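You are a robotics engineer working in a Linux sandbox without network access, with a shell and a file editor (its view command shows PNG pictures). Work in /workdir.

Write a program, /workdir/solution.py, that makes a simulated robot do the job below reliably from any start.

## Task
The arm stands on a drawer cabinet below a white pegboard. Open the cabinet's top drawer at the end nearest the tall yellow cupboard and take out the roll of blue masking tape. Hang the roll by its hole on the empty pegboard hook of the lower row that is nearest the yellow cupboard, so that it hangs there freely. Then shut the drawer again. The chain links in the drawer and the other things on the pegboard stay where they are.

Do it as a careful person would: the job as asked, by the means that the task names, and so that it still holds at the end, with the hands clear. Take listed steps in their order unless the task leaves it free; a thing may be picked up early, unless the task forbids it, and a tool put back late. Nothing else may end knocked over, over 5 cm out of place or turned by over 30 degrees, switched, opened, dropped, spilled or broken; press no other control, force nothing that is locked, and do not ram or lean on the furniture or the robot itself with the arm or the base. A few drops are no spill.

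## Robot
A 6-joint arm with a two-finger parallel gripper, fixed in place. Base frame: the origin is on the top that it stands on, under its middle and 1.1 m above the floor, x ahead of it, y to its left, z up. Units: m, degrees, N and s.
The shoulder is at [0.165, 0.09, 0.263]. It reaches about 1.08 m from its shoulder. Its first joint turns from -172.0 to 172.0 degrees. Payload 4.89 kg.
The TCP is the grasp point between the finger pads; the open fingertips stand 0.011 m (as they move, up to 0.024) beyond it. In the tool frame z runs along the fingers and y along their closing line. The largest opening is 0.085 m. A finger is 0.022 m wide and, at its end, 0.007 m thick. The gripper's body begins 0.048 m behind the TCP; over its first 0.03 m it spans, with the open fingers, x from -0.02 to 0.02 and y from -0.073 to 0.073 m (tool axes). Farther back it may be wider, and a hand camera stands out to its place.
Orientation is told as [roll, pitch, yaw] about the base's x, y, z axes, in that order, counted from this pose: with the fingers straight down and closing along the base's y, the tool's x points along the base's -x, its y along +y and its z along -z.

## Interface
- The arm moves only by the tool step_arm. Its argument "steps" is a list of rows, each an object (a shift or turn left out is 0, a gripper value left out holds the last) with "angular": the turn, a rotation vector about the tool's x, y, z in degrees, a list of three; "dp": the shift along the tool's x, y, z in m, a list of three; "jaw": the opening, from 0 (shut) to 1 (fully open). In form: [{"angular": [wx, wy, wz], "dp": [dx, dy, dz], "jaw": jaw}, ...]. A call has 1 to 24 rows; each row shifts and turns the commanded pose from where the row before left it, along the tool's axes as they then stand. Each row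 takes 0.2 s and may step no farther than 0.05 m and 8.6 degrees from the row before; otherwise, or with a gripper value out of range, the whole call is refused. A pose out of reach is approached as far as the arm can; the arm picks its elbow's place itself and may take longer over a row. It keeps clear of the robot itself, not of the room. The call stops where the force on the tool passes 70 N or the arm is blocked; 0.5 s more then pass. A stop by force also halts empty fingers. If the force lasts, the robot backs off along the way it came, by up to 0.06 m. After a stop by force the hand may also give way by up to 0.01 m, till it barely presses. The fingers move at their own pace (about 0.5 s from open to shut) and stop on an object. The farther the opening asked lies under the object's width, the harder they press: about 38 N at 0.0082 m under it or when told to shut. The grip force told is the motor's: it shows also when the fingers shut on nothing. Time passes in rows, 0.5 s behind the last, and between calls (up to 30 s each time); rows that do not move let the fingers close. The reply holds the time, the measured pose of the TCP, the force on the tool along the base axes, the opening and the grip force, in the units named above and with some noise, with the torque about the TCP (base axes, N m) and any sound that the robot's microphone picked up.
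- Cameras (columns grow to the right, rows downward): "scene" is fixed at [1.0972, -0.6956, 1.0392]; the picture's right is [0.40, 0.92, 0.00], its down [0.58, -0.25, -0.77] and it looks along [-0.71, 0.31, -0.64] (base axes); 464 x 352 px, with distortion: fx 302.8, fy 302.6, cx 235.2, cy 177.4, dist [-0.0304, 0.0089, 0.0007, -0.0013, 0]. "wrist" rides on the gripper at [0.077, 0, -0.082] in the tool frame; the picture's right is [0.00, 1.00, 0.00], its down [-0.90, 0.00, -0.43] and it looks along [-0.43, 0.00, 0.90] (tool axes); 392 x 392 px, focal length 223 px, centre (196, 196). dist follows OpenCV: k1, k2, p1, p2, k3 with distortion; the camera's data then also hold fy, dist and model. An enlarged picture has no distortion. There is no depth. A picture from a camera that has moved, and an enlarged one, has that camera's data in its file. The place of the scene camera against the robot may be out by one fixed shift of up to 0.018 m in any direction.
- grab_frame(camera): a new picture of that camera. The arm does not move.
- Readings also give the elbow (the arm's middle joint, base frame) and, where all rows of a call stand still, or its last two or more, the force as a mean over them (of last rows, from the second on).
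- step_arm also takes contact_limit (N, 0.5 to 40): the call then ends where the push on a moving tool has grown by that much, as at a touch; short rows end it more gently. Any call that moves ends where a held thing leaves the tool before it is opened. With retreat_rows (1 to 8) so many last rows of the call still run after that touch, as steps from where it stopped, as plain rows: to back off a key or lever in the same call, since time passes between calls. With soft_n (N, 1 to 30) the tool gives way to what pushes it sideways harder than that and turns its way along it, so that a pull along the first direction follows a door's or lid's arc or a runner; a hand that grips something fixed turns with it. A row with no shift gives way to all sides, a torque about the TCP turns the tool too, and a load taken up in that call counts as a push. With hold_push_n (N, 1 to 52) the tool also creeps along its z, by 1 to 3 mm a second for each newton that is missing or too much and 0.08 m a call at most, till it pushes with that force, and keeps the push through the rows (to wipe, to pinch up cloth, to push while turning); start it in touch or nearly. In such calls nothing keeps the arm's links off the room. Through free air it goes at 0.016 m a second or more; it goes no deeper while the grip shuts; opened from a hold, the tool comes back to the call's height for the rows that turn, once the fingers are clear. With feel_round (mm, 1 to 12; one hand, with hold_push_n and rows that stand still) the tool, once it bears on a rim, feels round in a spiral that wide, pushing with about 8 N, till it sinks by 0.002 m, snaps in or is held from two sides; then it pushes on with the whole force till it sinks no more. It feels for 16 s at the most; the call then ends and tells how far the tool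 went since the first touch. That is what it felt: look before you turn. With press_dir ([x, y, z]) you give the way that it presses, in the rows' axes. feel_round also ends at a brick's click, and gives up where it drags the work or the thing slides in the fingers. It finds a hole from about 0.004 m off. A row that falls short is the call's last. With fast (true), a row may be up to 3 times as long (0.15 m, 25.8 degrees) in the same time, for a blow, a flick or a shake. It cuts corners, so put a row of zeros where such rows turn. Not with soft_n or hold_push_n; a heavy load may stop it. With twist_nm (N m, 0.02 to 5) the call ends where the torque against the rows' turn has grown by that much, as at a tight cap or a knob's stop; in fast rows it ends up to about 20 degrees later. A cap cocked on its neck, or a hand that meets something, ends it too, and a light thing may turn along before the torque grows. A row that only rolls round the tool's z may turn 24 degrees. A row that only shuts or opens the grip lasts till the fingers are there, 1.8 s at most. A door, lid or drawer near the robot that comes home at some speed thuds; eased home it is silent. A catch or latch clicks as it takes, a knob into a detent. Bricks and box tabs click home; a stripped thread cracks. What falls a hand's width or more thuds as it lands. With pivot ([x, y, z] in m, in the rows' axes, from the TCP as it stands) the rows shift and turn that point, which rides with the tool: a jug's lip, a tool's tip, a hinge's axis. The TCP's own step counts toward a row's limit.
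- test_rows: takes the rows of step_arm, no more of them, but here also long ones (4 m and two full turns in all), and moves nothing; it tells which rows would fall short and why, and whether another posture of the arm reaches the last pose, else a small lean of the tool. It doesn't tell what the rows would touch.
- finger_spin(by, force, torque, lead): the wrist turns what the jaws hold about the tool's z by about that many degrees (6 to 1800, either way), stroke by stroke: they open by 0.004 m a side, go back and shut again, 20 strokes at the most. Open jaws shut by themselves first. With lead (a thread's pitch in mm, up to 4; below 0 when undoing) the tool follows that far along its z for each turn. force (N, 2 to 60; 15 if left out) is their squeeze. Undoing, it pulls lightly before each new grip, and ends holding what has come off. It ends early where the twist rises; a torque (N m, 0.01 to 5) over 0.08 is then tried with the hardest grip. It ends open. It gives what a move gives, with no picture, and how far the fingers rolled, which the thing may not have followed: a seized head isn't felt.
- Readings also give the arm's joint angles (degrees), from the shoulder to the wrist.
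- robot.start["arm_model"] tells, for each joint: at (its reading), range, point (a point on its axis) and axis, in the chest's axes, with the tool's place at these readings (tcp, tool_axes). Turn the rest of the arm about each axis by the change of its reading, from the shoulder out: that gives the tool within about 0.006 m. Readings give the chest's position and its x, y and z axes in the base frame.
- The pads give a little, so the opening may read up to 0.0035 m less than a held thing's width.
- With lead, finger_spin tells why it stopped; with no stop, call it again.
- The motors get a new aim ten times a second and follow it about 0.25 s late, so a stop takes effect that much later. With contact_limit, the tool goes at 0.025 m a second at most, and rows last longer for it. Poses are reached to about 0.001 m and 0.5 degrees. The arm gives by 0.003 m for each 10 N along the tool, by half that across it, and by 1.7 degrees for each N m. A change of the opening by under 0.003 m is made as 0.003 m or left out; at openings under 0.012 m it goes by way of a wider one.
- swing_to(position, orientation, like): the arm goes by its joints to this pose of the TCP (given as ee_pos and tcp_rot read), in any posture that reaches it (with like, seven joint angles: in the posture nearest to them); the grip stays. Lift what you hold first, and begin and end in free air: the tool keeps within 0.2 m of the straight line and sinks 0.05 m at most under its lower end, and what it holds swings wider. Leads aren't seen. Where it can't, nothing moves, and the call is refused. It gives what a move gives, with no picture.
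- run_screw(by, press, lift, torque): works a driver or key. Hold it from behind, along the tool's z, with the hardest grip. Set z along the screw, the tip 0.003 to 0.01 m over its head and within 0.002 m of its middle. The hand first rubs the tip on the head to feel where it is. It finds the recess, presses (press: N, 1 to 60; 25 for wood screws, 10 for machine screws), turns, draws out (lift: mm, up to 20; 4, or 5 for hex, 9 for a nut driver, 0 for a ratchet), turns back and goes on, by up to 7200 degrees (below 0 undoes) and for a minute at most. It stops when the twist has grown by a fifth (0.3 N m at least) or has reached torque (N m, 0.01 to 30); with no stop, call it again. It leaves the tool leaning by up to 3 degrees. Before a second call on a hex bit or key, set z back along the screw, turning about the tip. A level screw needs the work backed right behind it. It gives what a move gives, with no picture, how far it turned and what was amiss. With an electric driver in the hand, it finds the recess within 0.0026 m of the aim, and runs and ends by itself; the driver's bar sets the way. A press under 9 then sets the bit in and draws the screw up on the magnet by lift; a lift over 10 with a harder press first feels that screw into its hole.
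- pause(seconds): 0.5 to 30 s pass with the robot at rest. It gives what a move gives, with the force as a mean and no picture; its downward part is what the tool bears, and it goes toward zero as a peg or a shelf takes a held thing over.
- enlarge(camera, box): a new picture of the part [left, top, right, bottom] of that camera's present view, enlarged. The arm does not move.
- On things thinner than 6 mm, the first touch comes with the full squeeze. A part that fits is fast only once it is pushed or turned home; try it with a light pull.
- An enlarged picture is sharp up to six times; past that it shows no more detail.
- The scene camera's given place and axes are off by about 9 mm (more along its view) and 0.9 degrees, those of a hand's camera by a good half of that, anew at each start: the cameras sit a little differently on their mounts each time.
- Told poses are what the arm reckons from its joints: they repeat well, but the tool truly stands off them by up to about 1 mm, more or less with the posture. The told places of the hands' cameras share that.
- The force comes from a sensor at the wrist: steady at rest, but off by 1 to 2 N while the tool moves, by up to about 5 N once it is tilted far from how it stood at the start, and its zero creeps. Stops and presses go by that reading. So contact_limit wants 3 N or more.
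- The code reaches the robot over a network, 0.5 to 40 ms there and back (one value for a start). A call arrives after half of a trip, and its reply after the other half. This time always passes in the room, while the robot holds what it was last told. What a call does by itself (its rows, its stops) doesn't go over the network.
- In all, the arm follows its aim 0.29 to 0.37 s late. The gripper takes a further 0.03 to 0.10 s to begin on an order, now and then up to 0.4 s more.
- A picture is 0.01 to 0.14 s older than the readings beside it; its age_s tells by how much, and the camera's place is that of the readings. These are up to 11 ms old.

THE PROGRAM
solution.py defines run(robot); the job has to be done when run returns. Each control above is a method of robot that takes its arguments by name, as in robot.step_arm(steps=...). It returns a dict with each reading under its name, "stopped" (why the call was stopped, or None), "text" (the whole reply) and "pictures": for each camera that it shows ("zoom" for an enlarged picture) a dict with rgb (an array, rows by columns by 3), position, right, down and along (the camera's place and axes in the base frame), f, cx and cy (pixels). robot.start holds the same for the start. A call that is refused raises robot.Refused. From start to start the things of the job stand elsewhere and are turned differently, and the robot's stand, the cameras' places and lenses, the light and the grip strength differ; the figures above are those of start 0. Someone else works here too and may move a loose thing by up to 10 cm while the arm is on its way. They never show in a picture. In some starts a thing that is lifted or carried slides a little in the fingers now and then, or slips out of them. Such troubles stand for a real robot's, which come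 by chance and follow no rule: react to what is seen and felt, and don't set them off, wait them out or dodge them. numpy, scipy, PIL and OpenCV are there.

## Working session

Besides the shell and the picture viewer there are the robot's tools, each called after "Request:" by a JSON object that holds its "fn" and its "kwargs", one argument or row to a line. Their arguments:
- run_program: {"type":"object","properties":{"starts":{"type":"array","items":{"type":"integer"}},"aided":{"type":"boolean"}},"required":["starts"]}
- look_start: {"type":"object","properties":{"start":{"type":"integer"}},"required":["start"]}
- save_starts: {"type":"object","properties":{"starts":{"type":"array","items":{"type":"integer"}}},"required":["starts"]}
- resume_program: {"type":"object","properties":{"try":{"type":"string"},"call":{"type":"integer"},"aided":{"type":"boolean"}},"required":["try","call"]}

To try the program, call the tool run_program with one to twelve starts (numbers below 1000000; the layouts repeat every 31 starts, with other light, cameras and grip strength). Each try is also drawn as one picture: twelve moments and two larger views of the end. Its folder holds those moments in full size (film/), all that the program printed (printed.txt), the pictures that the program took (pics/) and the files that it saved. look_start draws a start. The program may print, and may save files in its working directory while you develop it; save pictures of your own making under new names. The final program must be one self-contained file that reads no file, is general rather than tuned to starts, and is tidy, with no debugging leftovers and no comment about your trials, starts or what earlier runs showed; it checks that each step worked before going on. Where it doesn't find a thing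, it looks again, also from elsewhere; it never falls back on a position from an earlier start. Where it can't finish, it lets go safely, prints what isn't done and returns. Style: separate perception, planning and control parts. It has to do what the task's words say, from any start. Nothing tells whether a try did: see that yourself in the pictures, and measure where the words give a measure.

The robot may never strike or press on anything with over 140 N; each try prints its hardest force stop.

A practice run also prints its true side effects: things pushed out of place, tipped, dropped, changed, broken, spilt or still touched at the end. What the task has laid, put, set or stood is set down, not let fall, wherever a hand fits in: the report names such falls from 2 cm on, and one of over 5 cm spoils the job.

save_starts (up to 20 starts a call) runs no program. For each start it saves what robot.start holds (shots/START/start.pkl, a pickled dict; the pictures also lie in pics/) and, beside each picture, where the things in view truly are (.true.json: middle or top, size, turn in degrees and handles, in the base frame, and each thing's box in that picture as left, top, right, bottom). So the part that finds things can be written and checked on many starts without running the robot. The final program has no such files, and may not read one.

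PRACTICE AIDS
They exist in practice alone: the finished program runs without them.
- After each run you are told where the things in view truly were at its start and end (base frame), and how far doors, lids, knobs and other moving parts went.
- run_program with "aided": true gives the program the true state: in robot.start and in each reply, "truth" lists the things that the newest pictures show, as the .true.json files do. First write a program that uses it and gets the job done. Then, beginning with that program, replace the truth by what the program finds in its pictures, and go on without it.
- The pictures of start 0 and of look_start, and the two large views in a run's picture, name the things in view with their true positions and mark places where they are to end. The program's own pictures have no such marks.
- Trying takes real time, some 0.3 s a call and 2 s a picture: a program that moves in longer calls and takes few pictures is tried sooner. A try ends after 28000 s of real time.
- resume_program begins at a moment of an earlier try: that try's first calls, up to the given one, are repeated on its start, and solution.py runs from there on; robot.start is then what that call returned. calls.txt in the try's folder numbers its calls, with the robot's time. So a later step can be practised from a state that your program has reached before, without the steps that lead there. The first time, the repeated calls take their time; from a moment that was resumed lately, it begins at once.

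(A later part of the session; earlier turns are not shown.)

```bash
cd /workdir && cat dev/p1.py
```

```text
"""Take the blue masking tape out of the drawer, hang it on the pegboard and shut the drawer.

Perception turns pictures of the hand camera into measured things, planning turns these into
poses and joint paths, and control carries them out and checks every step.
Lengths are in metres and poses are (position, rotation matrix) in the base frame.
"""
from dataclasses import dataclass, replace
from itertools import combinations, product

import cv2
import numpy as np
from scipy.ndimage import gaussian_filter1d
from scipy.optimize import least_squares
from scipy.spatial.transform import Rotation

UP = np.array([0.0, 0.0, 1.0])
FINGERS_DOWN = np.diag([-1.0, 1.0, -1.0])
FULL_OPENING = 0.085
HOOK_WIRE_RADIUS = 0.003
HOOK_SLOPE = 0.05
HANDLE_RADIUS = 0.006
HANDLE_OPENING = 0.036
ROLL_PLAY = 0.022           # by how much the fingers open wider than the roll's wall
STANDOFF = 0.08             # length of the straight way into and out of a grasp
FREE_STEP = 0.045           # the longest row in free air
FOOT_RADIUS = 0.2           # the worktop reaches at least this far behind the arm's foot
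BOARD_LOAD_DEPTH = 0.10     # room kept free for what hangs on the pegboard
DRAWER_DEPTH = 0.13         # rough depth of a top drawer's floor under the worktop


class Failure(Exception):
    """A step did not work."""


class Slipped(Failure):
    """What the fingers held has left them."""


# ---------------------------------------------------------------------------------------------
# Geometry
# ---------------------------------------------------------------------------------------------

def unit(v):
    v = np.asarray(v, float)
    return v / np.maximum(np.linalg.norm(v, axis=-1, keepdims=True), 1e-12)


def turn(axis, degrees):
    return Rotation.from_rotvec(unit(axis) * degrees, degrees=True).as_matrix()


def turn_between(a, b):
    """Rotation vector in degrees, along the axes of a, that leads from a to b."""
    return Rotation.from_matrix(a.T @ b).as_rotvec(degrees=True)


def degrees_between(a, b):
    return np.degrees(np.arccos(np.clip(a @ b, -1, 1)))


def pose_of(reply):
    angles = Rotation.from_euler("xyz", reply["tcp_rot"], degrees=True)
    return np.array(reply["ee_pos"], float), angles.as_matrix() @ FINGERS_DOWN


def rows_needed(start, end, step):
    """How many rows of a given step lead from one pose to another; 1 cm counts as 1.8 degrees."""
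    length = max(np.linalg.norm(end[0] - start[0]), np.linalg.norm(turn_between(start[1], end[1])) / 180)
    return int(length / step) + 1


def frame(z, x):
    """Right-handed axes with the given z, and x as near to the given one as can be."""
    z = unit(z)
    x = unit(x - (x @ z) * z)
    return np.column_stack([x, np.cross(z, x), z])


def spokes(axis, count):
    """Evenly spread directions square to an axis."""
    axes = frame(axis, np.eye(3)[np.argmin(np.abs(axis))])
    angle = np.arange(count) * 2 * np.pi / count
    return np.outer(np.cos(angle), axes[:, 0]) + np.outer(np.sin(angle), axes[:, 1])


def fingertip_reach(opening):
    """How far the fingertips stand beyond the TCP: they swing on links as they close."""
    return np.sqrt(0.0575 ** 2 - (opening / 2 - 0.0057) ** 2) - 0.0335


@dataclass
class Cabinet:
    """The worktop's edges, in axes along the front (to the cupboard), out of it, and up."""
    along: np.ndarray
    out: np.ndarray
    end: float
    front: float
    back: float

    def point(self, along, out, up):
        return np.stack(np.broadcast_arrays(along, out, up), -1) @ [self.along, self.out, UP]

    def local(self, points):
        return points @ np.column_stack([self.along, self.out, UP])


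@dataclass
class Hook:
    """Middle line of a hook, whose prongs run half_gap to either side of it."""
    root: np.ndarray
    bend: np.ndarray
    tip: np.ndarray
    half_gap: float


@dataclass
class Roll:
    """A roll by the middle and outward normal of its near face; by default of the usual size."""
    face: np.ndarray
    axis: np.ndarray
    core: float = 0.0415
    outer: float = 0.056
    width: float = 0.025

    @property
    def hole(self):
        return self.core - 0.0035

    @property
    def wall(self):
        return self.outer - self.hole

    @property
    def middle(self):
        return self.face - self.axis * self.width / 2

    @property
    def top_of_hole(self):
        return self.middle + self.hole * frame(self.axis, UP)[:, 0]

    def is_like(self, other):
        return (np.linalg.norm(self.middle - other.middle) < 0.003
                and degrees_between(self.axis, other.axis) < 3)

    def placed(self, position, rotation):
        return replace(self, face=position + rotation @ self.face, axis=rotation @ self.axis)

    def seen_from(self, position, rotation):
        return self.placed(-rotation.T @ position, rotation.T)


# ---------------------------------------------------------------------------------------------
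# Perception
# ---------------------------------------------------------------------------------------------

def lookup(image, pixels):
    """Interpolated values of a one-channel image; zero outside it."""
    flat = pixels.reshape(-1, 2).astype(np.float32)
    grid = np.pad(flat, ((0, -len(flat) % 1024), (0, 0))).reshape(-1, 1024, 2)
    values = cv2.remap(np.asarray(image, np.float32), grid, None, cv2.INTER_LINEAR)
    return values.ravel()[:len(flat)].reshape(pixels.shape[:-1])


def disc(size):
    return cv2.getStructuringElement(cv2.MORPH_ELLIPSE, (int(size) | 1, int(size) | 1))


def peak_offset(before, peak, after):
    return 0.5 * (before - after) / np.minimum(before - 2 * peak + after, -1e-9)


def white_balanced(rgb, neutral):
    """A picture without the colour cast that its neutral pixels, such as the hand's, show."""
    samples = rgb[neutral] + 3
    return rgb / np.median(samples / samples.mean(1, keepdims=True), axis=0)


class View:
    """A picture with its camera. mount corrects the told camera by a shift and a turn."""

    def __init__(self, picture, tool, opening, mount=None):
        self.picture, self.tool, self.opening = picture, tool, opening
        self.focal = picture["f"]
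        self.centre = np.array([picture["cx"], picture["cy"]]) - 0.5
        self.eye, self.axes = self.camera(np.zeros(6) if mount is None else mount)
        self.free = ~self._hand_mask(0.010 if mount is None else 0.002)
        self.rgb = white_balanced(picture["rgb"].astype(np.float32), ~self.free)
        self.grey = self.rgb.mean(2)
        self.blue = (self.rgb[..., 2] - self.rgb[..., 0]) / (self.rgb.sum(2) + 30)

    def camera(self, mount):
        told = np.column_stack([self.picture[key] for key in ("right", "down", "along")])
        return (self.picture["position"] + told @ mount[:3],
                told @ Rotation.from_rotvec(mount[3:]).as_matrix())

    def remounted(self, mount):
        return View(self.picture, self.tool, self.opening, mount)

    def project(self, points):
        local = (points - self.eye) @ self.axes
        return self.centre + self.focal * local[..., :2] / np.maximum(local[..., 2:], 1e-3)

    def rays(self, pixels, axes=None):
        local = np.column_stack([(pixels - self.centre) / self.focal, np.ones(len(pixels))])
        return local @ (self.axes if axes is None else axes).T

    def on_worktop(self, pixels, mount=None):
        eye, axes = (self.eye, self.axes) if mount is None else self.camera(mount)
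        rays = self.rays(pixels, axes)
        return eye + rays * eye[2] / np.maximum(-rays[:, 2:], 1e-3)

    def sample(self, image, points):
        return lookup(image, self.project(points))

    def sees(self, points):
        return self.sample(self.free, points) > 0.99

    def scale(self, point):
        """Pixels per metre at a point."""
        return self.focal / max((point - self.eye) @ self.axes[:, 2], 0.02)

    def _hand_mask(self, margin):
        pad, tip = self.opening / 2, fingertip_reach(self.opening)
        finger = [(0.011, pad, tip), (0.011, pad + 0.008, tip), (0.011, pad + 0.015, tip - 0.02),
                  (0.014, pad, tip - 0.045), (0.014, pad + 0.016, tip - 0.04)]
        links = [(0.02, pad, tip - 0.042), (0.02, pad + 0.014, tip - 0.04),
                 (0.014, pad + 0.031, tip - 0.046), (0.014, 0.07, -0.078), (0.02, 0.007, -0.078)]
        palm = [(0.031, 0, -0.059), (0.031, 0.03, -0.061), (0.038, 0, -0.08), (0.03, 0.04, -0.08)]
        position, rotation = self.tool
        mask = np.zeros(self.grey.shape, np.uint8)
        for part, side in product((finger, links, palm), (-1, 1)):
            corners = np.array([(face * x, side * y, z) for x, y, z in part for face in (-1, 1)])
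            corners = (corners[:, None] + margin * np.vstack([np.eye(3), -np.eye(3)]))
            pixels = self.project(position + corners.reshape(-1, 3) @ rotation.T)
            cv2.fillConvexPoly(mask, cv2.convexHull(pixels.round().astype(np.int32)), 1)
        mask[:2] = mask[-2:] = mask[:, :2] = mask[:, -2:] = 1
        return mask > 0


def cupboard_bearing(views):
    """Level direction in which the largest yellow thing is seen."""
    bearing = np.zeros(3)
    for view in views:
        red, green, blue = np.moveaxis(view.rgb, 2, 0)
        yellow = (blue < 0.5 * green) & (green < 1.1 * red) & (green > 0.6 * red) & (red > 60)
        count, labels, stats, _ = cv2.connectedComponentsWithStats(yellow.astype(np.uint8))
        if count > 1 and stats[1:, cv2.CC_STAT_AREA].max() > 300:
            rows, columns = np.nonzero(labels == 1 + stats[1:, cv2.CC_STAT_AREA].argmax())
            bearing += unit(view.rays(np.column_stack([columns, rows]))).sum(0)
    return unit(bearing * (1, 1, 0)) if bearing.any() else None


def dark_outline(view):
    """Points, outward normals and lengths along the outline of dark areas, on the worktop."""
    level = 40 * np.log1p(cv2.GaussianBlur(view.rgb.max(2), (0, 0), 0.7))
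    split, _ = cv2.threshold(level[view.free].astype(np.uint8), 0, 1, cv2.THRESH_OTSU)
    dark = cv2.morphologyEx((level < split).astype(np.uint8), cv2.MORPH_OPEN, disc(5))
    pieces = [np.zeros((0, 7))]
    for contour in cv2.findContours(dark, cv2.RETR_LIST, cv2.CHAIN_APPROX_NONE)[0]:
        pixels = contour[:, 0].astype(float)
        points = view.on_worktop(pixels)
        step = (np.roll(points, -5, 0) - np.roll(points, 5, 0)) / 10
        length = np.linalg.norm(step, axis=1)
        keep = (lookup(view.free, pixels) > 0.99) & (length < 0.015) & (len(pixels) > 200)
        pieces.append(np.column_stack([points, unit(np.cross(step, UP)), length])[keep])
    return np.vstack(pieces)


def straight_edge(outline, normal, band):
    """The part of an outline that forms its longest straight edge facing a given way."""
    outline = outline[(outline[:, 3:6] @ normal > 0.95) & (outline[:, :3] @ normal > 0)]
    if not len(outline):
        return outline
    offset = outline[:, :3] @ normal
    near = np.abs(offset[::4, None] - offset) < band
    return outline[near[np.argmax(near @ outline[:, 6])]]


def find_cabinet(views, bearing, whole=False):
    """The dark worktop as far as it shows; with whole, only if its end and back show too.

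    Its front is the long edge nearest to the arm's foot.
    """
    outline = np.vstack([dark_outline(view) for view in views])

    def edges(along):
        return [(normal, straight_edge(outline, normal, 0.006))
                for normal in (along, np.cross(UP, along), np.cross(along, UP))]

    options = [edges(turn(UP, angle) @ bearing) for angle in range(-45, 45)]
    (along, end), *sides = max(options, key=lambda found: sum(e[:, 6].sum() for _, e in found))
    sides = sorted(((normal, edge[:, :3]) for normal, edge in sides if edge[:, 6].sum() > 0.2),
                   key=lambda side: np.median(side[1] @ side[0]))
    end_shows, back_shows = end[:, 6].sum() > 0.1, len(sides) > 1
    if not sides or (whole and not (end_shows and back_shows)):
        return None
    out, front = sides[0]
    slope = np.polyfit(front @ along, front @ out, 1)[0]
    along, out = unit(along + slope * out), unit(out - slope * along)
    back = np.median(sides[1][1] @ out) if back_shows else -FOOT_RADIUS
    end = np.median(end[:, :3] @ along) if end_shows else 0
    if not whole:
        end = max(end, np.percentile(front @ along, 90), 3 * FOOT_RADIUS)
    front = np.median(front @ out)
    return Cabinet(along, out, end, front, back) if back_shows or front < 1.4 * FOOT_RADIUS else None


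def match_worktop(views, cabinet, reach):
    """For each pair of views, the pixels at which both show the same patches of the worktop."""
    cell, half = 0.002, 16
    grid = cabinet.point(*np.meshgrid(np.arange(cabinet.end - 0.6, cabinet.end - 0.02, cell),
                                      np.arange(cabinet.back + 0.02, cabinet.front - 0.02, cell)), 0)
    maps = [cv2.GaussianBlur(view.sample(view.grey, grid), (0, 0), 1) for view in views]
    seen = [view.sees(grid) for view in views]
    wide = half + reach
    places = list(product(*(range(wide, size - wide, half) for size in grid.shape[:2])))
    matches = []
    for a, b in combinations(range(len(views)), 2):
        pairs = []
        for row, column in places:
            patch = np.s_[row - half:row + half + 1, column - half:column + half + 1]
            window = np.s_[row - wide:row + wide + 1, column - wide:column + wide + 1]
            if not (seen[a][patch].all() and seen[b][window].all()):
                continue
            fit = cv2.matchTemplate(maps[b][window], maps[a][patch], cv2.TM_CCOEFF_NORMED)
            _, best, _, (x, y) = cv2.minMaxLoc(fit)
            if best > 0.7 and 0 < x < 2 * reach and 0 < y < 2 * reach:
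                shift = cabinet.point(x - reach + peak_offset(*fit[y, x - 1:x + 2]),
                                      y - reach + peak_offset(*fit[y - 1:y + 2, x]), 0)
                pairs.append((grid[row, column], grid[row, column] + cell * shift))
        if pairs:
            first, second = np.swapaxes(pairs, 0, 1)
            matches.append((views[a], views[a].project(first), views[b], views[b].project(second)))
    return matches


def calibrate_mount(views, cabinet):
    """The correction of the hand camera that makes all views of the mottled worktop agree."""
    spread = np.array([0.005, 0.005, 0.008, 0.009, 0.009, 0.009])

    def misfit(mount, matches):
        gaps = [a.on_worktop(in_a, mount) - b.on_worktop(in_b, mount) for a, in_a, b, in_b in matches]
        return np.concatenate([np.vstack(gaps)[:, :2].ravel() / 0.001, mount / spread])

    mount = np.zeros(6)
    for reach in (15, 5):
        matches = match_worktop(views, cabinet, reach)
        if sum(len(match[1]) for match in matches) < 60:
            return None
        fit = least_squares(misfit, mount, loss="cauchy", f_scale=reach / 5, x_scale=spread,
                            args=(matches,))
        mount = fit.x
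        views = [view.remounted(mount) for view in views]
    return mount if np.median(np.abs(fit.fun)) < 1.0 else None


def board_grid(cabinet, out, cell):
    along, up = np.meshgrid(np.arange(cabinet.end - 0.6, cabinet.end + 0.15, cell),
                            np.arange(0.2, 1.0, cell))
    return cabinet.point(along, out, up)


def find_board(views, cabinet):
    """How far out the pegboard's face lies: there its holes coincide in two views."""
    def agreement(out):
        grid = board_grid(cabinet, out, 0.003)
        both = cv2.erode((views[0].sees(grid) & views[1].sees(grid)).astype(np.uint8), disc(9)) > 0
        a, b = (cv2.morphologyEx(view.sample(view.grey, grid), cv2.MORPH_BLACKHAT, disc(7))[both]
                for view in views)
        return np.corrcoef(a, b)[0, 1] if both.sum() > 1000 else 0.0

    offsets = cabinet.back + np.arange(-0.04, 0.07, 0.002)
    scores = np.array([agreement(out) for out in offsets])
    best = 1 + scores[1:-1].argmax()
    if scores[best] < 0.4:
        return None
    return offsets[best] + 0.002 * peak_offset(*scores[best - 1:best + 2])


def shade(grey, size):
    """By what part each pixel is darker than the bare board around it."""
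    small = cv2.resize(grey, None, fx=0.25, fy=0.25, interpolation=cv2.INTER_NEAREST)
    small = cv2.morphologyEx(cv2.medianBlur(small, 5), cv2.MORPH_CLOSE, disc(size / 4))
    board = cv2.resize(cv2.GaussianBlur(small, (0, 0), 2), grey.shape[::-1])
    return 1 - grey / np.maximum(board, 1)


def at_border(labels):
    """The pixels of all regions that reach the picture's border."""
    return np.isin(labels, np.r_[labels[0], labels[-1], labels[:, 0], labels[:, -1]])


def find_empty_hook(views, cabinet):
    """Foot of the empty hook in the lower row that is nearest the cupboard.

    An empty hook is a small thing on its own, with the board's holes all round it.
    """
    cell = 0.0015
    grid = board_grid(cabinet, cabinet.back, cell)
    small_in_all = np.ones(grid.shape[:2], bool)
    holes = []
    for view in views:
        dark = (shade(view.sample(view.grey, grid), 0.13 / cell) > 0.17) | ~view.sees(grid)
        _, labels, stats, middles = cv2.connectedComponentsWithStats(dark.astype(np.uint8))
        area = stats[:, cv2.CC_STAT_AREA] * cell ** 2
        span = stats[:, [cv2.CC_STAT_WIDTH, cv2.CC_STAT_HEIGHT]].max(1) * cell
        small_in_all &= ((span > 0.025) & (span < 0.16) & (area > 3e-4) & (area < 3e-3))[labels]
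        holes.extend(middles[(span < 0.02) & (area > 1e-5)])
    feet = cv2.morphologyEx(small_in_all.astype(np.uint8), cv2.MORPH_CLOSE, disc(0.012 / cell))
    _, _, stats, middles = cv2.connectedComponentsWithStats(feet)
    found = []
    for area, middle in zip(stats[1:, cv2.CC_STAT_AREA] * cell ** 2, middles[1:]):
        around = (np.reshape(holes, (-1, 2)) - middle) * cell
        around = around[np.linalg.norm(around, axis=1) < 0.06]
        quarters = np.bincount(2 * (around[:, 0] > 0) + (around[:, 1] > 0), minlength=4)
        if area > 1.5e-4 and quarters.min() >= len(views):
            found.append(grid[round(middle[1]), round(middle[0])])
    if not found:
        return None
    lowest = min(foot[2] for foot in found)
    return max((foot for foot in found if foot[2] < lowest + 0.06), key=lambda f: f @ cabinet.along)


def fit_hook(views, cabinet, foot):
    """Fit a plate with two bent prongs to the hook's outline in enlarged views."""
    marks = []
    for view in views:
        scale = view.scale(foot)
        contrast = np.abs(shade(cv2.GaussianBlur(view.grey, (0, 0), 1), 0.07 * scale))
        _, labels, stats, _ = cv2.connectedComponentsWithStats((contrast > 0.09).astype(np.uint8))
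        hole = (stats[:, cv2.CC_STAT_AREA] < (0.012 * scale) ** 2)[labels]
        plate = view.project(foot + 0.008 * spokes(cabinet.out, 12)).round().astype(int)
        columns, rows = np.clip(plate, 0, len(labels) - 1).T
        other = (labels > 0) & ~np.isin(labels, labels[rows, columns]) & at_border(labels)
        marks.append(np.where(hole | other, 0, np.clip((contrast - 0.09) / 0.05, -1, 1)))

    def shape(p):
        side, height, half_gap, length, tip_out, tip_up = p[:6]
        root = foot + cabinet.point(side, 0, height)
        bend = root + cabinet.point(0, length, HOOK_SLOPE * length)
        return Hook(root, bend, bend + cabinet.point(0, tip_out, tip_up), abs(half_gap))

    def outline(p, view):
        """1 where the view shows the plate and 2 where it shows a prong."""
        hook = shape(p)
        mask = np.zeros(view.grey.shape, np.uint8)
        plate = foot + cabinet.point(p[0] + p[6] * np.array([-1, 1, 1, -1]), 0.002, p[[7, 7, 8, 8]])
        cv2.fillConvexPoly(mask, (16 * view.project(plate)).astype(np.int32), 1, shift=4)
        for side in (-1, 1):
            wire = np.array([hook.root, hook.bend, hook.tip]) + side * hook.half_gap * cabinet.along
            cv2.polylines(mask, [(16 * view.project(wire)).astype(np.int32)], False, 2,
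                          round(1.8 * HOOK_WIRE_RADIUS * view.scale(hook.bend)), shift=4)
        return mask

    def score(p):
        return sum(mark[outline(p, view) > 0].sum() for view, mark in zip(views, marks))

    guesses = [np.array([0, height, half_gap, length, 0.01, 0.018, 0.015, -0.012, 0.012])
               for height in np.arange(-0.02, 0.016, 0.004) for half_gap in (0, 0.008, 0.012, 0.016)
               for length in np.arange(0.03, 0.11, 0.006)]
    best = max(guesses, key=score)
    single = np.eye(len(best))
    moves = np.vstack([single, single[1] - single[5], single[3] - single[4]])
    for size in (0.002, 0.002, 0.002, 0.001, 0.001, 0.001, 0.0005, 0.0005, 0.0005):
        for move in moves:
            best = max((best + k * size * move for k in (0, -1, 1, -2, 2)), key=score)
    drawn, marked = np.array([outline(best, view) for view in views]), np.array(marks) > 0
    plausible = marked[drawn == 2].mean() > 0.7 and (drawn[marked] > 0).mean() > 0.6 and best[3] > 0.03
    DEBUG.update(overlap=[marked[drawn == 2].mean(), (drawn[marked] > 0).mean()], best=best, marks=marks, outl=[outline(best, v) for v in views])  # DEV
    return shape(best) if plausible else None


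def find_handle(views, cabinet, outs):
    """Middle of the grey bar on the blue front of the top drawer at the cupboard's end."""
    alongs = np.arange(cabinet.end - 0.55, cabinet.end, 0.003)
    greys = []
    for view in views:
        painted = view.free & (view.blue > 0.12)
        if painted.sum() < 500:
            return None
        not_blue = np.clip(1.3 - 1.4 * view.blue / np.median(view.blue[painted]), 0, 1)
        greys.append(not_blue * (view.blue > -0.12) * view.free)

    def evidence(out, up):
        line = cabinet.point(alongs, out[:, None], up[:, None])
        on, ridge = [], []
        for view, grey in zip(views, greys):
            across = HANDLE_RADIUS * unit(np.cross(line[:, :1] - view.eye, cabinet.along))
            a, b, c, d, e = (view.sample(grey, line + k * across) for k in (-1.4, -0.6, 0, 0.6, 1.4))
            on.append(c)
            ridge.append((b + c + d) / 3 - (a + e) / 2)
        return np.min(on, 0), np.clip(np.min(ridge, 0) + np.mean(ridge, 0), 0, None) * np.min(on, 0)

    ups = np.arange(-0.12, -0.03, 0.002)
    for _ in range(2):
        out, up = (values.ravel() for values in np.meshgrid(outs, ups))
        on, ridge = evidence(out, up)
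        best = ridge.sum(1).argmax()
        outs, ups = (value[best] + np.arange(-0.004, 0.004, 0.0004) for value in (out, up))
    changes = np.diff(np.r_[0, gaussian_filter1d(on[best], 1.5) > 0.5, 0])
    runs = np.flatnonzero(changes).reshape(-1, 2)
    if not len(runs):
        return None
    first, last = max(runs, key=lambda run: run[1] - run[0])
    DEBUG.update(hl=alongs[last - 1] - alongs[first], hr=ridge[best, first:last].mean())  # DEV
    if not 0.08 < alongs[last - 1] - alongs[first] < 0.35 or ridge[best, first:last].mean() < 0.5:
        return None
    return cabinet.point(alongs[first:last].mean(), out[best], up[best])


def roll_rims(roll, directions, view):
    """Points on the line between core and tape, and on the roll's outline as a view sees it."""
    radial = unit(directions - np.outer(directions @ roll.axis, roll.axis))
    rim = roll.face + roll.outer * radial
    wall_shows = ((view.eye - rim) * radial).sum(1) > 0
    points = np.vstack([roll.face + roll.core * radial,
                        rim - np.outer(wall_shows, roll.axis) * roll.width])
    return points, np.vstack([radial, radial])


def roll_edges(roll, directions, view, reach):
    """Where the blue begins and ends near the roll's rims: pixels, normals, found, in sight."""
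    points, radial = roll_rims(roll, directions, view)
    pixels = view.project(points)
    tangent = unit(view.project(points + 1e-4 * np.cross(roll.axis, radial)) - pixels)
    normal = tangent[:, ::-1] * (1, -1)
    normal *= np.sign(((view.project(points + 1e-4 * radial) - pixels) * normal).sum(1))[:, None]
    normal[len(directions):] *= -1
    count = int(2 * max(4, reach * view.scale(roll.face)))
    steps = np.arange(-count, count + 1) / 2
    profile = lookup(view.blue, pixels[:, None] + steps[:, None] * normal[:, None])
    rise = gaussian_filter1d(profile, 2, axis=1, order=1, mode="nearest")
    rows, best = np.arange(len(points)), 1 + rise[:, 1:-1].argmax(1)
    nudge = np.clip(peak_offset(*(rise[rows, best + k] for k in (-1, 0, 1))), -1, 1)
    edge = pixels + (steps[best] + nudge / 2)[:, None] * normal
    tape, beside = lookup(view.blue, edge + 2.5 * normal), lookup(view.blue, edge - 2 * normal)
    in_sight = view.sees(points)
    found = in_sight & (lookup(view.free, edge) > 0.99) & (tape > 0.1) & (tape - beside > 0.07)
    return edge, normal, found, in_sight


def fit_roll(views, roll, sizes=False):
    """Fit a roll to the views from a rough pose; with sizes, its radii as well."""
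    directions, tilts = spokes(roll.axis, 90), spokes(roll.axis, 4)[:2]

    def shape(p):
        core, outer = p[5:] if sizes else (0, 0)
        return Roll(roll.face + p[:3], unit(roll.axis + 20 * p[3:5] @ tilts),
                    roll.core + core, roll.outer + outer)

    def gaps(p, view, edges):
        pixels = view.project(roll_rims(shape(p), directions, view)[0])
        return ((pixels - edges[0]) * edges[1]).sum(1)

    def misfit(p, edges):
        return np.concatenate([gaps(p, view, e)[e[2]] for view, e in zip(views, edges)] + [p / 0.02])

    p = np.zeros(7 if sizes else 5)
    for reach in (0.012, 0.012, 0.008, 0.005, 0.003):
        edges = [roll_edges(shape(p), directions, view, reach) for view in views]
        p = least_squares(misfit, p, loss="cauchy", f_scale=reach / 0.004, x_scale=0.002,
                          max_nfev=30, args=(edges,)).x
    DEBUG['support'] = []  # DEV
    for view, e in zip(views, edges):
        tolerance = max(1.2, 0.001 * view.scale(shape(p).face))
        fitting = (e[2] & (np.abs(gaps(p, view, e)) < tolerance)).reshape(2, -1).sum(1)
        in_sight = e[3].reshape(2, -1).sum(1)
        DEBUG['support'].append((fitting.tolist(), in_sight.tolist()))  # DEV
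        if fitting[0] < max(26, 0.6 * in_sight[0]) or fitting[1] < 0.4 * in_sight[1]:
            return None
    return shape(p)


def find_roll(view, roll, middles, axes):
    """Search a view for the roll, over the given places of its middle and ways of its axis."""
    blue = cv2.GaussianBlur((view.blue > 0.14).astype(np.float32) * view.free, (0, 0), 1)
    guesses = []
    for axis in axes:
        radial = spokes(axis, 16)
        faces = middles + axis * roll.width / 2
        tape, hole, beyond = (view.sample(blue, faces[:, None] + radius * radial) for radius in (
            (roll.core + roll.outer) / 2, roll.hole - 0.005, roll.outer + 0.012))
        score = (tape * (1 - hole) * (1 - beyond / 2)).mean(1) * ((view.eye - faces) @ axis > 0)
        guesses.append((score.max(), replace(roll, face=faces[score.argmax()], axis=axis)))
    for score, guess in sorted(guesses, key=lambda guess: -guess[0])[:6]:
        found = fit_roll([view], guess) if score > 0.25 else None
        if found:
            return found
    return None


def leaning(axis, angles):
    """An axis, and that axis leaning all round by each of the angles."""
    return [axis] + [turn(spoke, angle) @ axis for angle in angles for spoke in spokes(axis, 12)]


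def clutter_map(view):
    """For each pixel, whether it shows some other thing rather than a bare floor or the roll."""
    level = cv2.GaussianBlur(np.log(view.grey + 25), (0, 0), 1)
    sharp = np.hypot(*np.gradient(level)) > 0.06
    roll = cv2.dilate((view.blue > 0.14).astype(np.uint8), disc(7)) > 0
    things = cv2.morphologyEx((sharp & ~roll & view.free).astype(np.uint8), cv2.MORPH_CLOSE, disc(11))
    return things.astype(np.float32)
```

```bash
cd /workdir && cat tmp/t6.py && cat tmp/h2.py && cat dev/dbg.py dev/build.py
```

```text
exec(open('tmp/h2.py').read())
import re
from multiprocessing import Pool
cv2.setNumThreads(1)
MODS={'plain':{},'warm':dict(g=(1.12,1,.85)),'cold':dict(g=(.85,1,1.15)),'dark':dict(g=.55,s=2),'bright':dict(g=1.35),'blur':dict(b=1.2),'noise':dict(s=6),'green':dict(g=(.92,1.1,.92))}
def one(a):
    d,mod=a; m=MODS[mod]; rng=np.random.default_rng(0)
    L=open(d+'/log.txt').read().split('\n')
    def W(k,mount='own'):
        p,t,o,mm=pickle.load(open(f'{d}/v{k:02d}.pkl','rb')); im=p['rgb'].astype(np.float32)
        if 'b' in m: im=cv2.GaussianBlur(im,(0,0),m['b'])
        p['rgb']=np.clip(im*np.array(m.get('g',1))+rng.normal(0,m.get('s',0),im.shape),0,255).round().astype(np.uint8)
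        return View(p,t,o,mm if isinstance(mount,str) else mount)
    def views(pat):
        k=None;out=[]
        for l in L:
            if l.startswith('  view'): k=int(l.split()[1])
            if re.match(pat,l): out.append((k,l))
        return out
    num=lambda l:np.array([float(x) for x in re.findall(r'-?\d+\.?\d*(?:e-?\d+)?',re.sub(r'np.float\d\d','',l))])
    f=num(views('foot')[-1][1]); lay=int(np.argmin([np.hypot(h[0]+.108-f[0],h[1]-.5705-f[1]) for h in HL])); T=cab(lay); H=np.array([*HL[lay],-.06])
    r={}
    try:
        v=W(0); c=find_cabinet([v],cupboard_bearing([v])); r['first']=abs(c.along@n)*57
        vs=[W(k) for k in (1,2,3,4)]; mt=calibrate_mount(vs,T); r['mount']=np.abs(mt-pickle.load(open(f'{d}/v09.pkl','rb'))[3])[:3].max()*1000
        c=find_cabinet([v.remounted(mt) for v in vs],c.along,True); r['ang']=abs(c.along@n)*57
        k=views('board')[0][0]; vs=[W(k-1,mt),W(k,mt)]; c.back=find_board(vs,c); foot=find_empty_hook(vs,c); r['foot']=np.abs(foot@B-(H[0]+.108,T.back,.622)).max()*1000
        k=views('hook')[0][0]; hk=fit_hook([W(k-i,mt) for i in range(3)],c,foot); r['ov']=1-min(DEBUG['overlap']); r['hook']=np.abs((hk.root+hk.bend)/2@B-(H[0]+.108,T.back+.024,.619)).max()*1000
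        h=find_handle([W(k+1,mt),W(k+2,mt)],c,c.front+np.arange(.015,.07,.002)); r['hr']=-DEBUG['hr']; r['handle']=np.abs(h@B-H).max()*1000
        for k,l in views('roll overview \\(')[:1]:
            g=c.point(*np.meshgrid(np.arange(c.end-.52,c.end,.006),np.arange(c.front-.05,c.front+.32,.006),-.11)).reshape(-1,3)
            r['over']=np.abs(find_roll(W(k,mt),Roll(UP,UP),g,leaning(UP,(30,60,90))).middle@B-num(l)[:3]).max()*1000
        for k,l in views('roll (near|betw|held|hang).* \\(array'):
            x=num(l); g=Roll(B@(x[:3]+.0125*x[4:7]+.003),unit(B@x[4:7]),x[7],x[8]); key=l.split()[1]
            r[key]=max(r.get(key,0),np.abs(fit_roll([W(k,mt)],g).middle@B-x[:3]).max()*1000)
    except Exception as e:
        print('FAIL',d,mod,'after',list(r)[-1:],type(e).__name__,DEBUG.get('overlap'),DEBUG.get('hl'),DEBUG.get('hr'),DEBUG.get('support'))
    return r
if __name__=='__main__':
    ds=sorted(sum((glob.glob(f'runs/{p}_*') for p in sys.argv[1].split(',')),[]))
    with Pool() as P:
        for mod in sys.argv[2:] or MODS:
            R=P.map(one,[(d,mod) for d in ds]); keys=max(R,key=len)
            print(mod,' '.join('%s %.2f/%.2f'%(k,np.median([r[k] for r in R if k in r]),max(r[k] for r in R if k in r)) for k in keys),flush=True)
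import json,time,glob,sys
exec(open('/workdir/dev/p1.py').read()+open('/workdir/dev/p2.py').read()+open('/workdir/dev/p3.py').read()+open('/workdir/dev/dbg.py').read())
u,n=_B.T[:2]; B=_B
def V(run,k,mount='own'):
    a=pickle.load(open(f'{run}/v{k:02d}.pkl','rb')); return View(*a[:3],a[3] if isinstance(mount,str) else mount)
def tile(ims,cols,out='/workdir/tmp/m.png',s=1):
    ims=[np.clip(i if i.ndim==3 else np.dstack([i]*3),0,255).astype(np.uint8) for i in ims]
    while len(ims)%cols: ims.append(ims[0]*0)
    cv2.imwrite(out,cv2.resize(np.vstack([np.hstack(ims[i:i+cols]) for i in range(0,len(ims),cols)])[...,::-1],None,fx=s,fy=s,interpolation=cv2.INTER_AREA))
def drawroll(v,r):
    im=v.rgb.copy(); im[~v.free]=im[~v.free]*0.7+(60,0,0)
    if r:
        for p in v.project(roll_rims(r,spokes(r.axis,60),v)[0]): cv2.circle(im,tuple(int(round(x)) for x in p),1,(0,255,0),-1)
    return im
HL=[(0.610,0.1945),(0.660,0.144),(0.660,0.1945)]
def cab(s):
    h=HL[s%3]; return Cabinet(u,n,h[0]+.263,h[1]-.038,h[1]-.5705)
DEBUG['log']=print


import pickle
np.set_printoptions(precision=4, suppress=True, linewidth=250)
_B = np.column_stack([unit([1, -1, 0]), unit([1, 1, 0]), UP])
def _log(*a):
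    with open('log.txt', 'a') as f: print(*a, file=f)
DEBUG = dict(B=_B, log=_log, n=0)
def _save(*a):
    pickle.dump(a, open(f"v{DEBUG['n']:02d}.pkl", 'wb')); _log('  view', DEBUG['n']); DEBUG['n'] += 1
DEBUG['save'] = _save
DEBUG['cab'] = lambda c: _log('cabinet', c and (round(np.degrees(np.arctan2(*(c.along @ _B)[1::-1])), 2), c.point(c.end, c.front, 0) @ _B, round(c.front - c.back, 4)))
DEBUG['roll'] = lambda t, r: _log('roll', t, r and (r.middle @ _B, r.face[2].round(4), r.axis @ _B, np.array([r.core, r.outer, r.width])), DEBUG.get('support'))
import sys
s=''.join(open(f'/workdir/dev/p{i}.py').read() for i in (1,2,3))
if 'final' in sys.argv: s=''.join(l for l in s.splitlines(True) if '# DEV' not in l)
else: s+=open('/workdir/dev/dbg.py').read()
for a in sys.argv[1:]:
    if a.endswith('.py'): s+=open(a).read()
open('/workdir/solution.py','w').write(s)
```

```bash
cd /workdir && cat dev/p2.py
```

```text
# ---------------------------------------------------------------------------------------------
# Planning
# ---------------------------------------------------------------------------------------------

@dataclass
class Scene:
    """What has been found so far."""
    cabinet: Cabinet = None
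    hook: Hook = None
    handle: np.ndarray = None   # the middle of the bar while the drawer is shut
    travel: float = 0.0         # how far the drawer is open
    held: Roll = None           # the roll in the fingers, in the tool's axes


class Kinematics:
    """The six turning joints of the arm, from the model that the robot tells."""

    JOINTS = [0, 1, 3, 4, 5, 6]

    def __init__(self, start):
        model, chest = start["arm_model"], np.array(start["chest position"])
        self.told_at, self.limits, points, axes = (
            np.array(model[key], float)[self.JOINTS] for key in ("at", "range", "point", "axis"))
        self.points, self.axes = chest + points, unit(axes)
        self.tcp = chest + model["tcp"]
        self.tool_axes = Rotation.from_matrix(np.transpose(model["tool_axes"])).as_matrix()

    def forward(self, joints):
        """The TCP's pose, and a point on each joint's axis."""
        turns = Rotation.from_rotvec(self.axes * (joints - self.told_at)[:, None], degrees=True)
        shift, rotation, points = np.zeros(3), np.eye(3), []
        for point, turned in zip(self.points, turns.as_matrix()):
            points.append(shift + rotation @ point)
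            shift, rotation = shift + rotation @ (point - turned @ point), rotation @ turned
        return (shift + rotation @ self.tcp, rotation @ self.tool_axes), np.array(points)

    def inverse(self, pose):
        """Joint angles for a pose, with the elbow up; None if it is out of reach."""
        position, (x, _, z) = pose[0], pose[1].T
        upper, fore = np.linalg.norm(np.cross(np.diff(self.points[1:4], axis=0), self.axes[1]), axis=1)
        aside = (self.points[4] - self.points[0]) @ self.axes[1]
        across, hand = np.abs(self.axes[4:] @ (self.tcp - self.points[4]))
        wrist = position - hand * z - self.points[0]
        if np.hypot(*wrist[:2]) <= abs(aside):
            return None
        base = np.arctan2(wrist[1], wrist[0]) - np.arcsin(aside / np.hypot(*wrist[:2]))
        ahead = np.array([np.cos(base), np.sin(base), 0])
        pitch = np.arctan2(-z @ ahead, -z[2])
        link = np.cos(pitch) * ahead - np.sin(pitch) * UP
        reach, height = np.array([ahead, UP]) @ (wrist - across * link)
        cosine = (reach ** 2 + height ** 2 - upper ** 2 - fore ** 2) / (2 * upper * fore)
        if abs(cosine) > 1:
            return None
        elbow = np.arccos(cosine)
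        shoulder = np.arctan2(reach, height) - np.arctan2(fore * np.sin(elbow), upper + fore * cosine)
        joints = np.degrees([base, shoulder, elbow, shoulder + elbow - pitch,
                             np.arccos(np.clip(z @ np.cross(UP, ahead), -1, 1)),
                             np.arctan2(x @ np.cross(link, z), -x @ link)])
        return self.limits[:, 0] + (joints - self.limits[:, 0]) % 360


def hand_spheres(opening, held):
    """Centres and radii of spheres round the hand, its camera and its load, in the tool's axes."""
    spheres = [(0, 0, -0.10, 0.045), (0, 0, -0.14, 0.045), (0.077, 0, -0.092, 0.034)]
    for side in (-1, 1):
        spheres += [(0, side * (opening / 2 + 0.004), fingertip_reach(opening) - 0.01, 0.013),
                    (0, side * (opening / 2 + 0.008), -0.02, 0.018), (0, side * 0.045, -0.062, 0.028)]
    if held:
        spheres += [(*(held.middle + held.core * spoke), 0.02) for spoke in spokes(held.axis, 12)]
    spheres = np.array(spheres)
    return spheres[:, :3], spheres[:, 3]


def wall_grasp(roll, inward):
    """The pose on a roll's face, astride its wall, in which the tool's y points to the middle."""
    rotation = frame(-roll.axis, np.cross(roll.axis, inward))
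    return roll.face - rotation[:, 1] * (roll.hole + roll.outer) / 2, rotation


class Planner:
    """Chooses poses and paths that the arm can take and that keep it off the room."""

    def __init__(self, start, scene):
        self.kinematics, self.scene = Kinematics(start), scene
        position, rotation = pose_of(start)
        camera = View(start["pictures"]["wrist"], (position, rotation), start["grip_width"])
        self.eye, self.eye_axes = rotation.T @ (camera.eye - position), rotation.T @ camera.axes

    def obstacles(self, at_hook):
        """Boxes by their lowest and highest corner, in the cabinet's axes."""
        scene, far = self.scene, 9.0
        end, front, back = scene.cabinet.end, scene.cabinet.front, scene.cabinet.back
        low, load = (-far, -far, -far), back + BOARD_LOAD_DEPTH
        boxes = [(low, (end, front, 0)), (low, (end, front + 0.05, -DRAWER_DEPTH - 0.03)),
                 (low, (far, back, far)), ((end + 0.1, -far, -far), (far, far, far))]
        if at_hook:
            along, _, up = scene.cabinet.local(scene.hook.root)
            boxes += [((-far, -far, 0.3), (along - 0.09, load, far)),
                      ((-far, -far, up + 0.12), (far, load, far))]
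        else:
            boxes += [((-far, -far, 0.3), (far, load, far))]
        if scene.travel > 0.05:
            side, face = 2 * scene.handle @ scene.cabinet.along - end, front + scene.travel
            boxes += [((side, face - 0.025, -far), (end, face, -0.02)),
                      ((side, front, -far), (side + 0.025, face, -0.02)),
                      ((end - 0.025, front, -far), (end, face, -0.02))]
        return np.array(boxes)

    def clearance(self, joints, opening, at_hook=False):
        """The least gap between the arm and the room, or between the hand and the forearm."""
        (position, rotation), points = self.kinematics.forward(joints)
        hand, hand_radii = hand_spheres(opening, None if at_hook else self.scene.held)
        hand = position + hand @ rotation.T
        forearm = np.linspace(points[2], points[3], 14)
        wrist = [points[3], points[4], points[5] - 0.1 * rotation[:, 2]]
        own = np.linalg.norm(hand[:, None] - forearm, axis=2).min(1) - hand_radii - 0.03
        if at_hook:
            hand, hand_radii = hand[hand_radii > 0.02], hand_radii[hand_radii > 0.02]
        centres = self.scene.cabinet.local(np.vstack([hand, forearm, wrist]))[:, None]
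        radii = np.r_[hand_radii, 0.075, np.full(13, 0.045), np.full(3, 0.06)]
        low, high = np.swapaxes(self.obstacles(at_hook), 0, 1)
        room = np.linalg.norm(centres - np.clip(centres, low, high), axis=2).min(1) - radii
        return min(own.min(), room.min())

    def choose(self, what, options, opening, at_hook=False):
        """Of (cost, pose) options the cheapest, counting strained joints and small gaps too."""
        low, high = self.kinematics.limits.T
        best, chosen = np.inf, None
        for cost, pose in sorted(options, key=lambda option: option[0]):
            joints = self.kinematics.inverse(pose) if cost < best else None
            if joints is None:
                continue
            slack = min(np.min(joints - low), np.min(high - joints), joints[2] - 15)
            gap = self.clearance(joints, opening, at_hook)
            cost += max(0, 16 - slack) / 3 + max(0, 0.025 - gap) / 0.01
            if slack > 8 and gap > 0.003 and cost < best:
                best, chosen = cost, pose
        if chosen is None:
            raise Failure(f"the arm has no free pose to {what}")
        DEBUG['log']('choose', what, round(best, 2), self.kinematics.inverse(chosen).round(), round(self.clearance(self.kinematics.inverse(chosen), opening, at_hook), 3))  # DEV
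        return chosen

    def resting_pose(self):
        cabinet = self.scene.cabinet
        return cabinet.point(cabinet.end - 0.3, cabinet.front - 0.05, 0.3), frame(-UP, -cabinet.along)

    def route(self, joints, pose, opening):
        """Poses along a free path of the joints to a pose: direct, or by one or two stops."""
        goal = self.kinematics.inverse(pose)
        needed = min(0.02, self.clearance(joints, opening), self.clearance(goal, opening)) - 0.003
        stops = [(position + 0.1 * way, rotation)
                 for position, rotation in (self.kinematics.forward(joints)[0], pose)
                 for way in (UP, self.scene.cabinet.out)]
        stops = [self.kinematics.inverse(stop) for stop in (*stops[:2], self.resting_pose(), *stops[2:])]
        stops = [stop for stop in stops
                 if stop is not None and (stop < self.kinematics.limits[:, 1] - 4).all()]
        routes = [np.array([joints, *by, goal]) for count in range(3) for by in combinations(stops, count)]
        for route in sorted(routes, key=lambda r: np.linalg.norm(np.diff(r, axis=0), axis=1).sum()):
            legs = list(zip(route, route[1:]))
            if all(self.clearance(between, opening) > needed
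                   for leg in legs for between in np.linspace(*leg, 25)):
                if len(legs) > 1: DEBUG['log']('route', route.round())  # DEV
                return [step for leg in legs for step in self.leg_poses(*leg)][:-1] + [pose]
        raise Failure("the arm has no free path")

    def leg_poses(self, start, end):
        """Poses at even steps of the joints, each within one row's reach of the last."""
        steps = int(np.abs(end - start).max() / 8) + 1
        while True:
            poses = [self.kinematics.forward(joints)[0] for joints in np.linspace(start, end, steps + 1)]
            if all(rows_needed(a, b, 0.9 * FREE_STEP) == 1 for a, b in zip(poses, poses[1:])):
                return poses[1:]
            steps += 1

    def viewpoint(self, eye, target, up):
        """A pose that puts the camera at an eye point, as upright as the arm allows."""
        along = unit(target - eye)
        options = []
        for roll, nearer in product(range(-90, 91, 15), (0, 0.03, -0.03, 0.06, -0.06)):
            right = turn(along, roll) @ np.cross(along, up)
            rotation = Rotation.from_matrix(frame(along, right) @ self.eye_axes.T).as_matrix()
            options.append((abs(roll) / 30 + abs(nearer) / 0.03,
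                            (eye + nearer * along - rotation @ self.eye, rotation)))
        return self.choose("look from", options, FULL_OPENING)

    def handle_grasp(self):
        """The pose from which the fingers go onto the bar, slanting past the worktop's edge."""
        cabinet = self.scene.cabinet
        bar = self.scene.handle + self.scene.travel * cabinet.out
        options = []
        for slant in (30, 25, 35):
            way = turn(np.cross(UP, cabinet.out), slant) @ -UP
            options.append((abs(slant - 30) / 5, (bar - STANDOFF * way, frame(way, -cabinet.along))))
        return self.choose("take the handle", options, HANDLE_OPENING)

    def roll_grasp(self, roll, view):
        """A pose with the roll's wall between the pads, where the outer finger has most room."""
        clutter = clutter_map(view)
        opening = roll.wall + ROLL_PLAY
        x, y = (v.ravel() for v in np.meshgrid(np.linspace(-0.03, 0.03, 13), np.linspace(0, 0.03, 7)))
        weight = np.exp(-(x / 0.018) ** 2 - ((y - 0.01) / 0.015) ** 2)
        footprint = np.column_stack([x, -roll.wall / 2 - 0.004 - y, np.full(len(x), roll.width)])
        options = []
        for inward in spokes(roll.axis, 24):
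            position, rotation = wall_grasp(roll, inward)
            crowding = np.average(view.sample(clutter, position + footprint @ rotation.T), weights=weight)
            cost = 12 * crowding + 0.3 * (1 - inward @ self.scene.cabinet.out) + inward[2]
            options.append((cost, (position, rotation)))
        return self.choose("grasp the roll", options, opening)

    def seat(self, roll):
        """The middle of the roll as it hangs halfway along the hook's prongs."""
        hook = self.scene.hook
        radius = roll.hole - HOOK_WIRE_RADIUS
        wire = (hook.root + hook.bend) / 2 + HOOK_WIRE_RADIUS * self.scene.cabinet.out
        return wire - UP * np.sqrt(radius ** 2 - hook.half_gap ** 2)

    def threading_pose(self, standoff, leans, like):
        """A pose that holds the roll from below, with the free part of its hole round the hook."""
        held, hook, out = self.scene.held, self.scene.hook, self.scene.cabinet.out
        middle = self.seat(held) + standoff * out
        middle[2] = (hook.bend[2] + hook.tip[2]) / 2
        options = []
        for axis, spin in product(leaning(out, leans), range(-60, 61, 15)):
            axes = frame(axis, turn(axis, spin) @ -UP)
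            rotation = axes @ frame(held.axis, -held.middle).T
            cost = (degrees_between(axis, out) / 4) ** 2 + abs(spin) / 45
            if like is not None:
                cost = (np.linalg.norm(turn_between(like, rotation)) / 8) ** 2
            options.append((cost, (middle + 0.005 * axes[:, 0] - rotation @ held.middle, rotation)))
        return self.choose("hang the roll", options, held.wall, at_hook=not standoff)

    def laying_pose(self, height):
        """A pose that holds the roll flat over the free part of the worktop."""
        held, cabinet = self.scene.held, self.scene.cabinet
        middle = cabinet.point(cabinet.end - 0.26, cabinet.front - 0.14, height + held.width / 2)
        options = []
        for outward in spokes(UP, 12):
            rotation = frame(UP, outward) @ frame(held.axis, -held.middle).T
            options.append((outward @ cabinet.out, (middle - rotation @ held.middle, rotation)))
        return self.choose("lay the roll down", options, held.wall)
```

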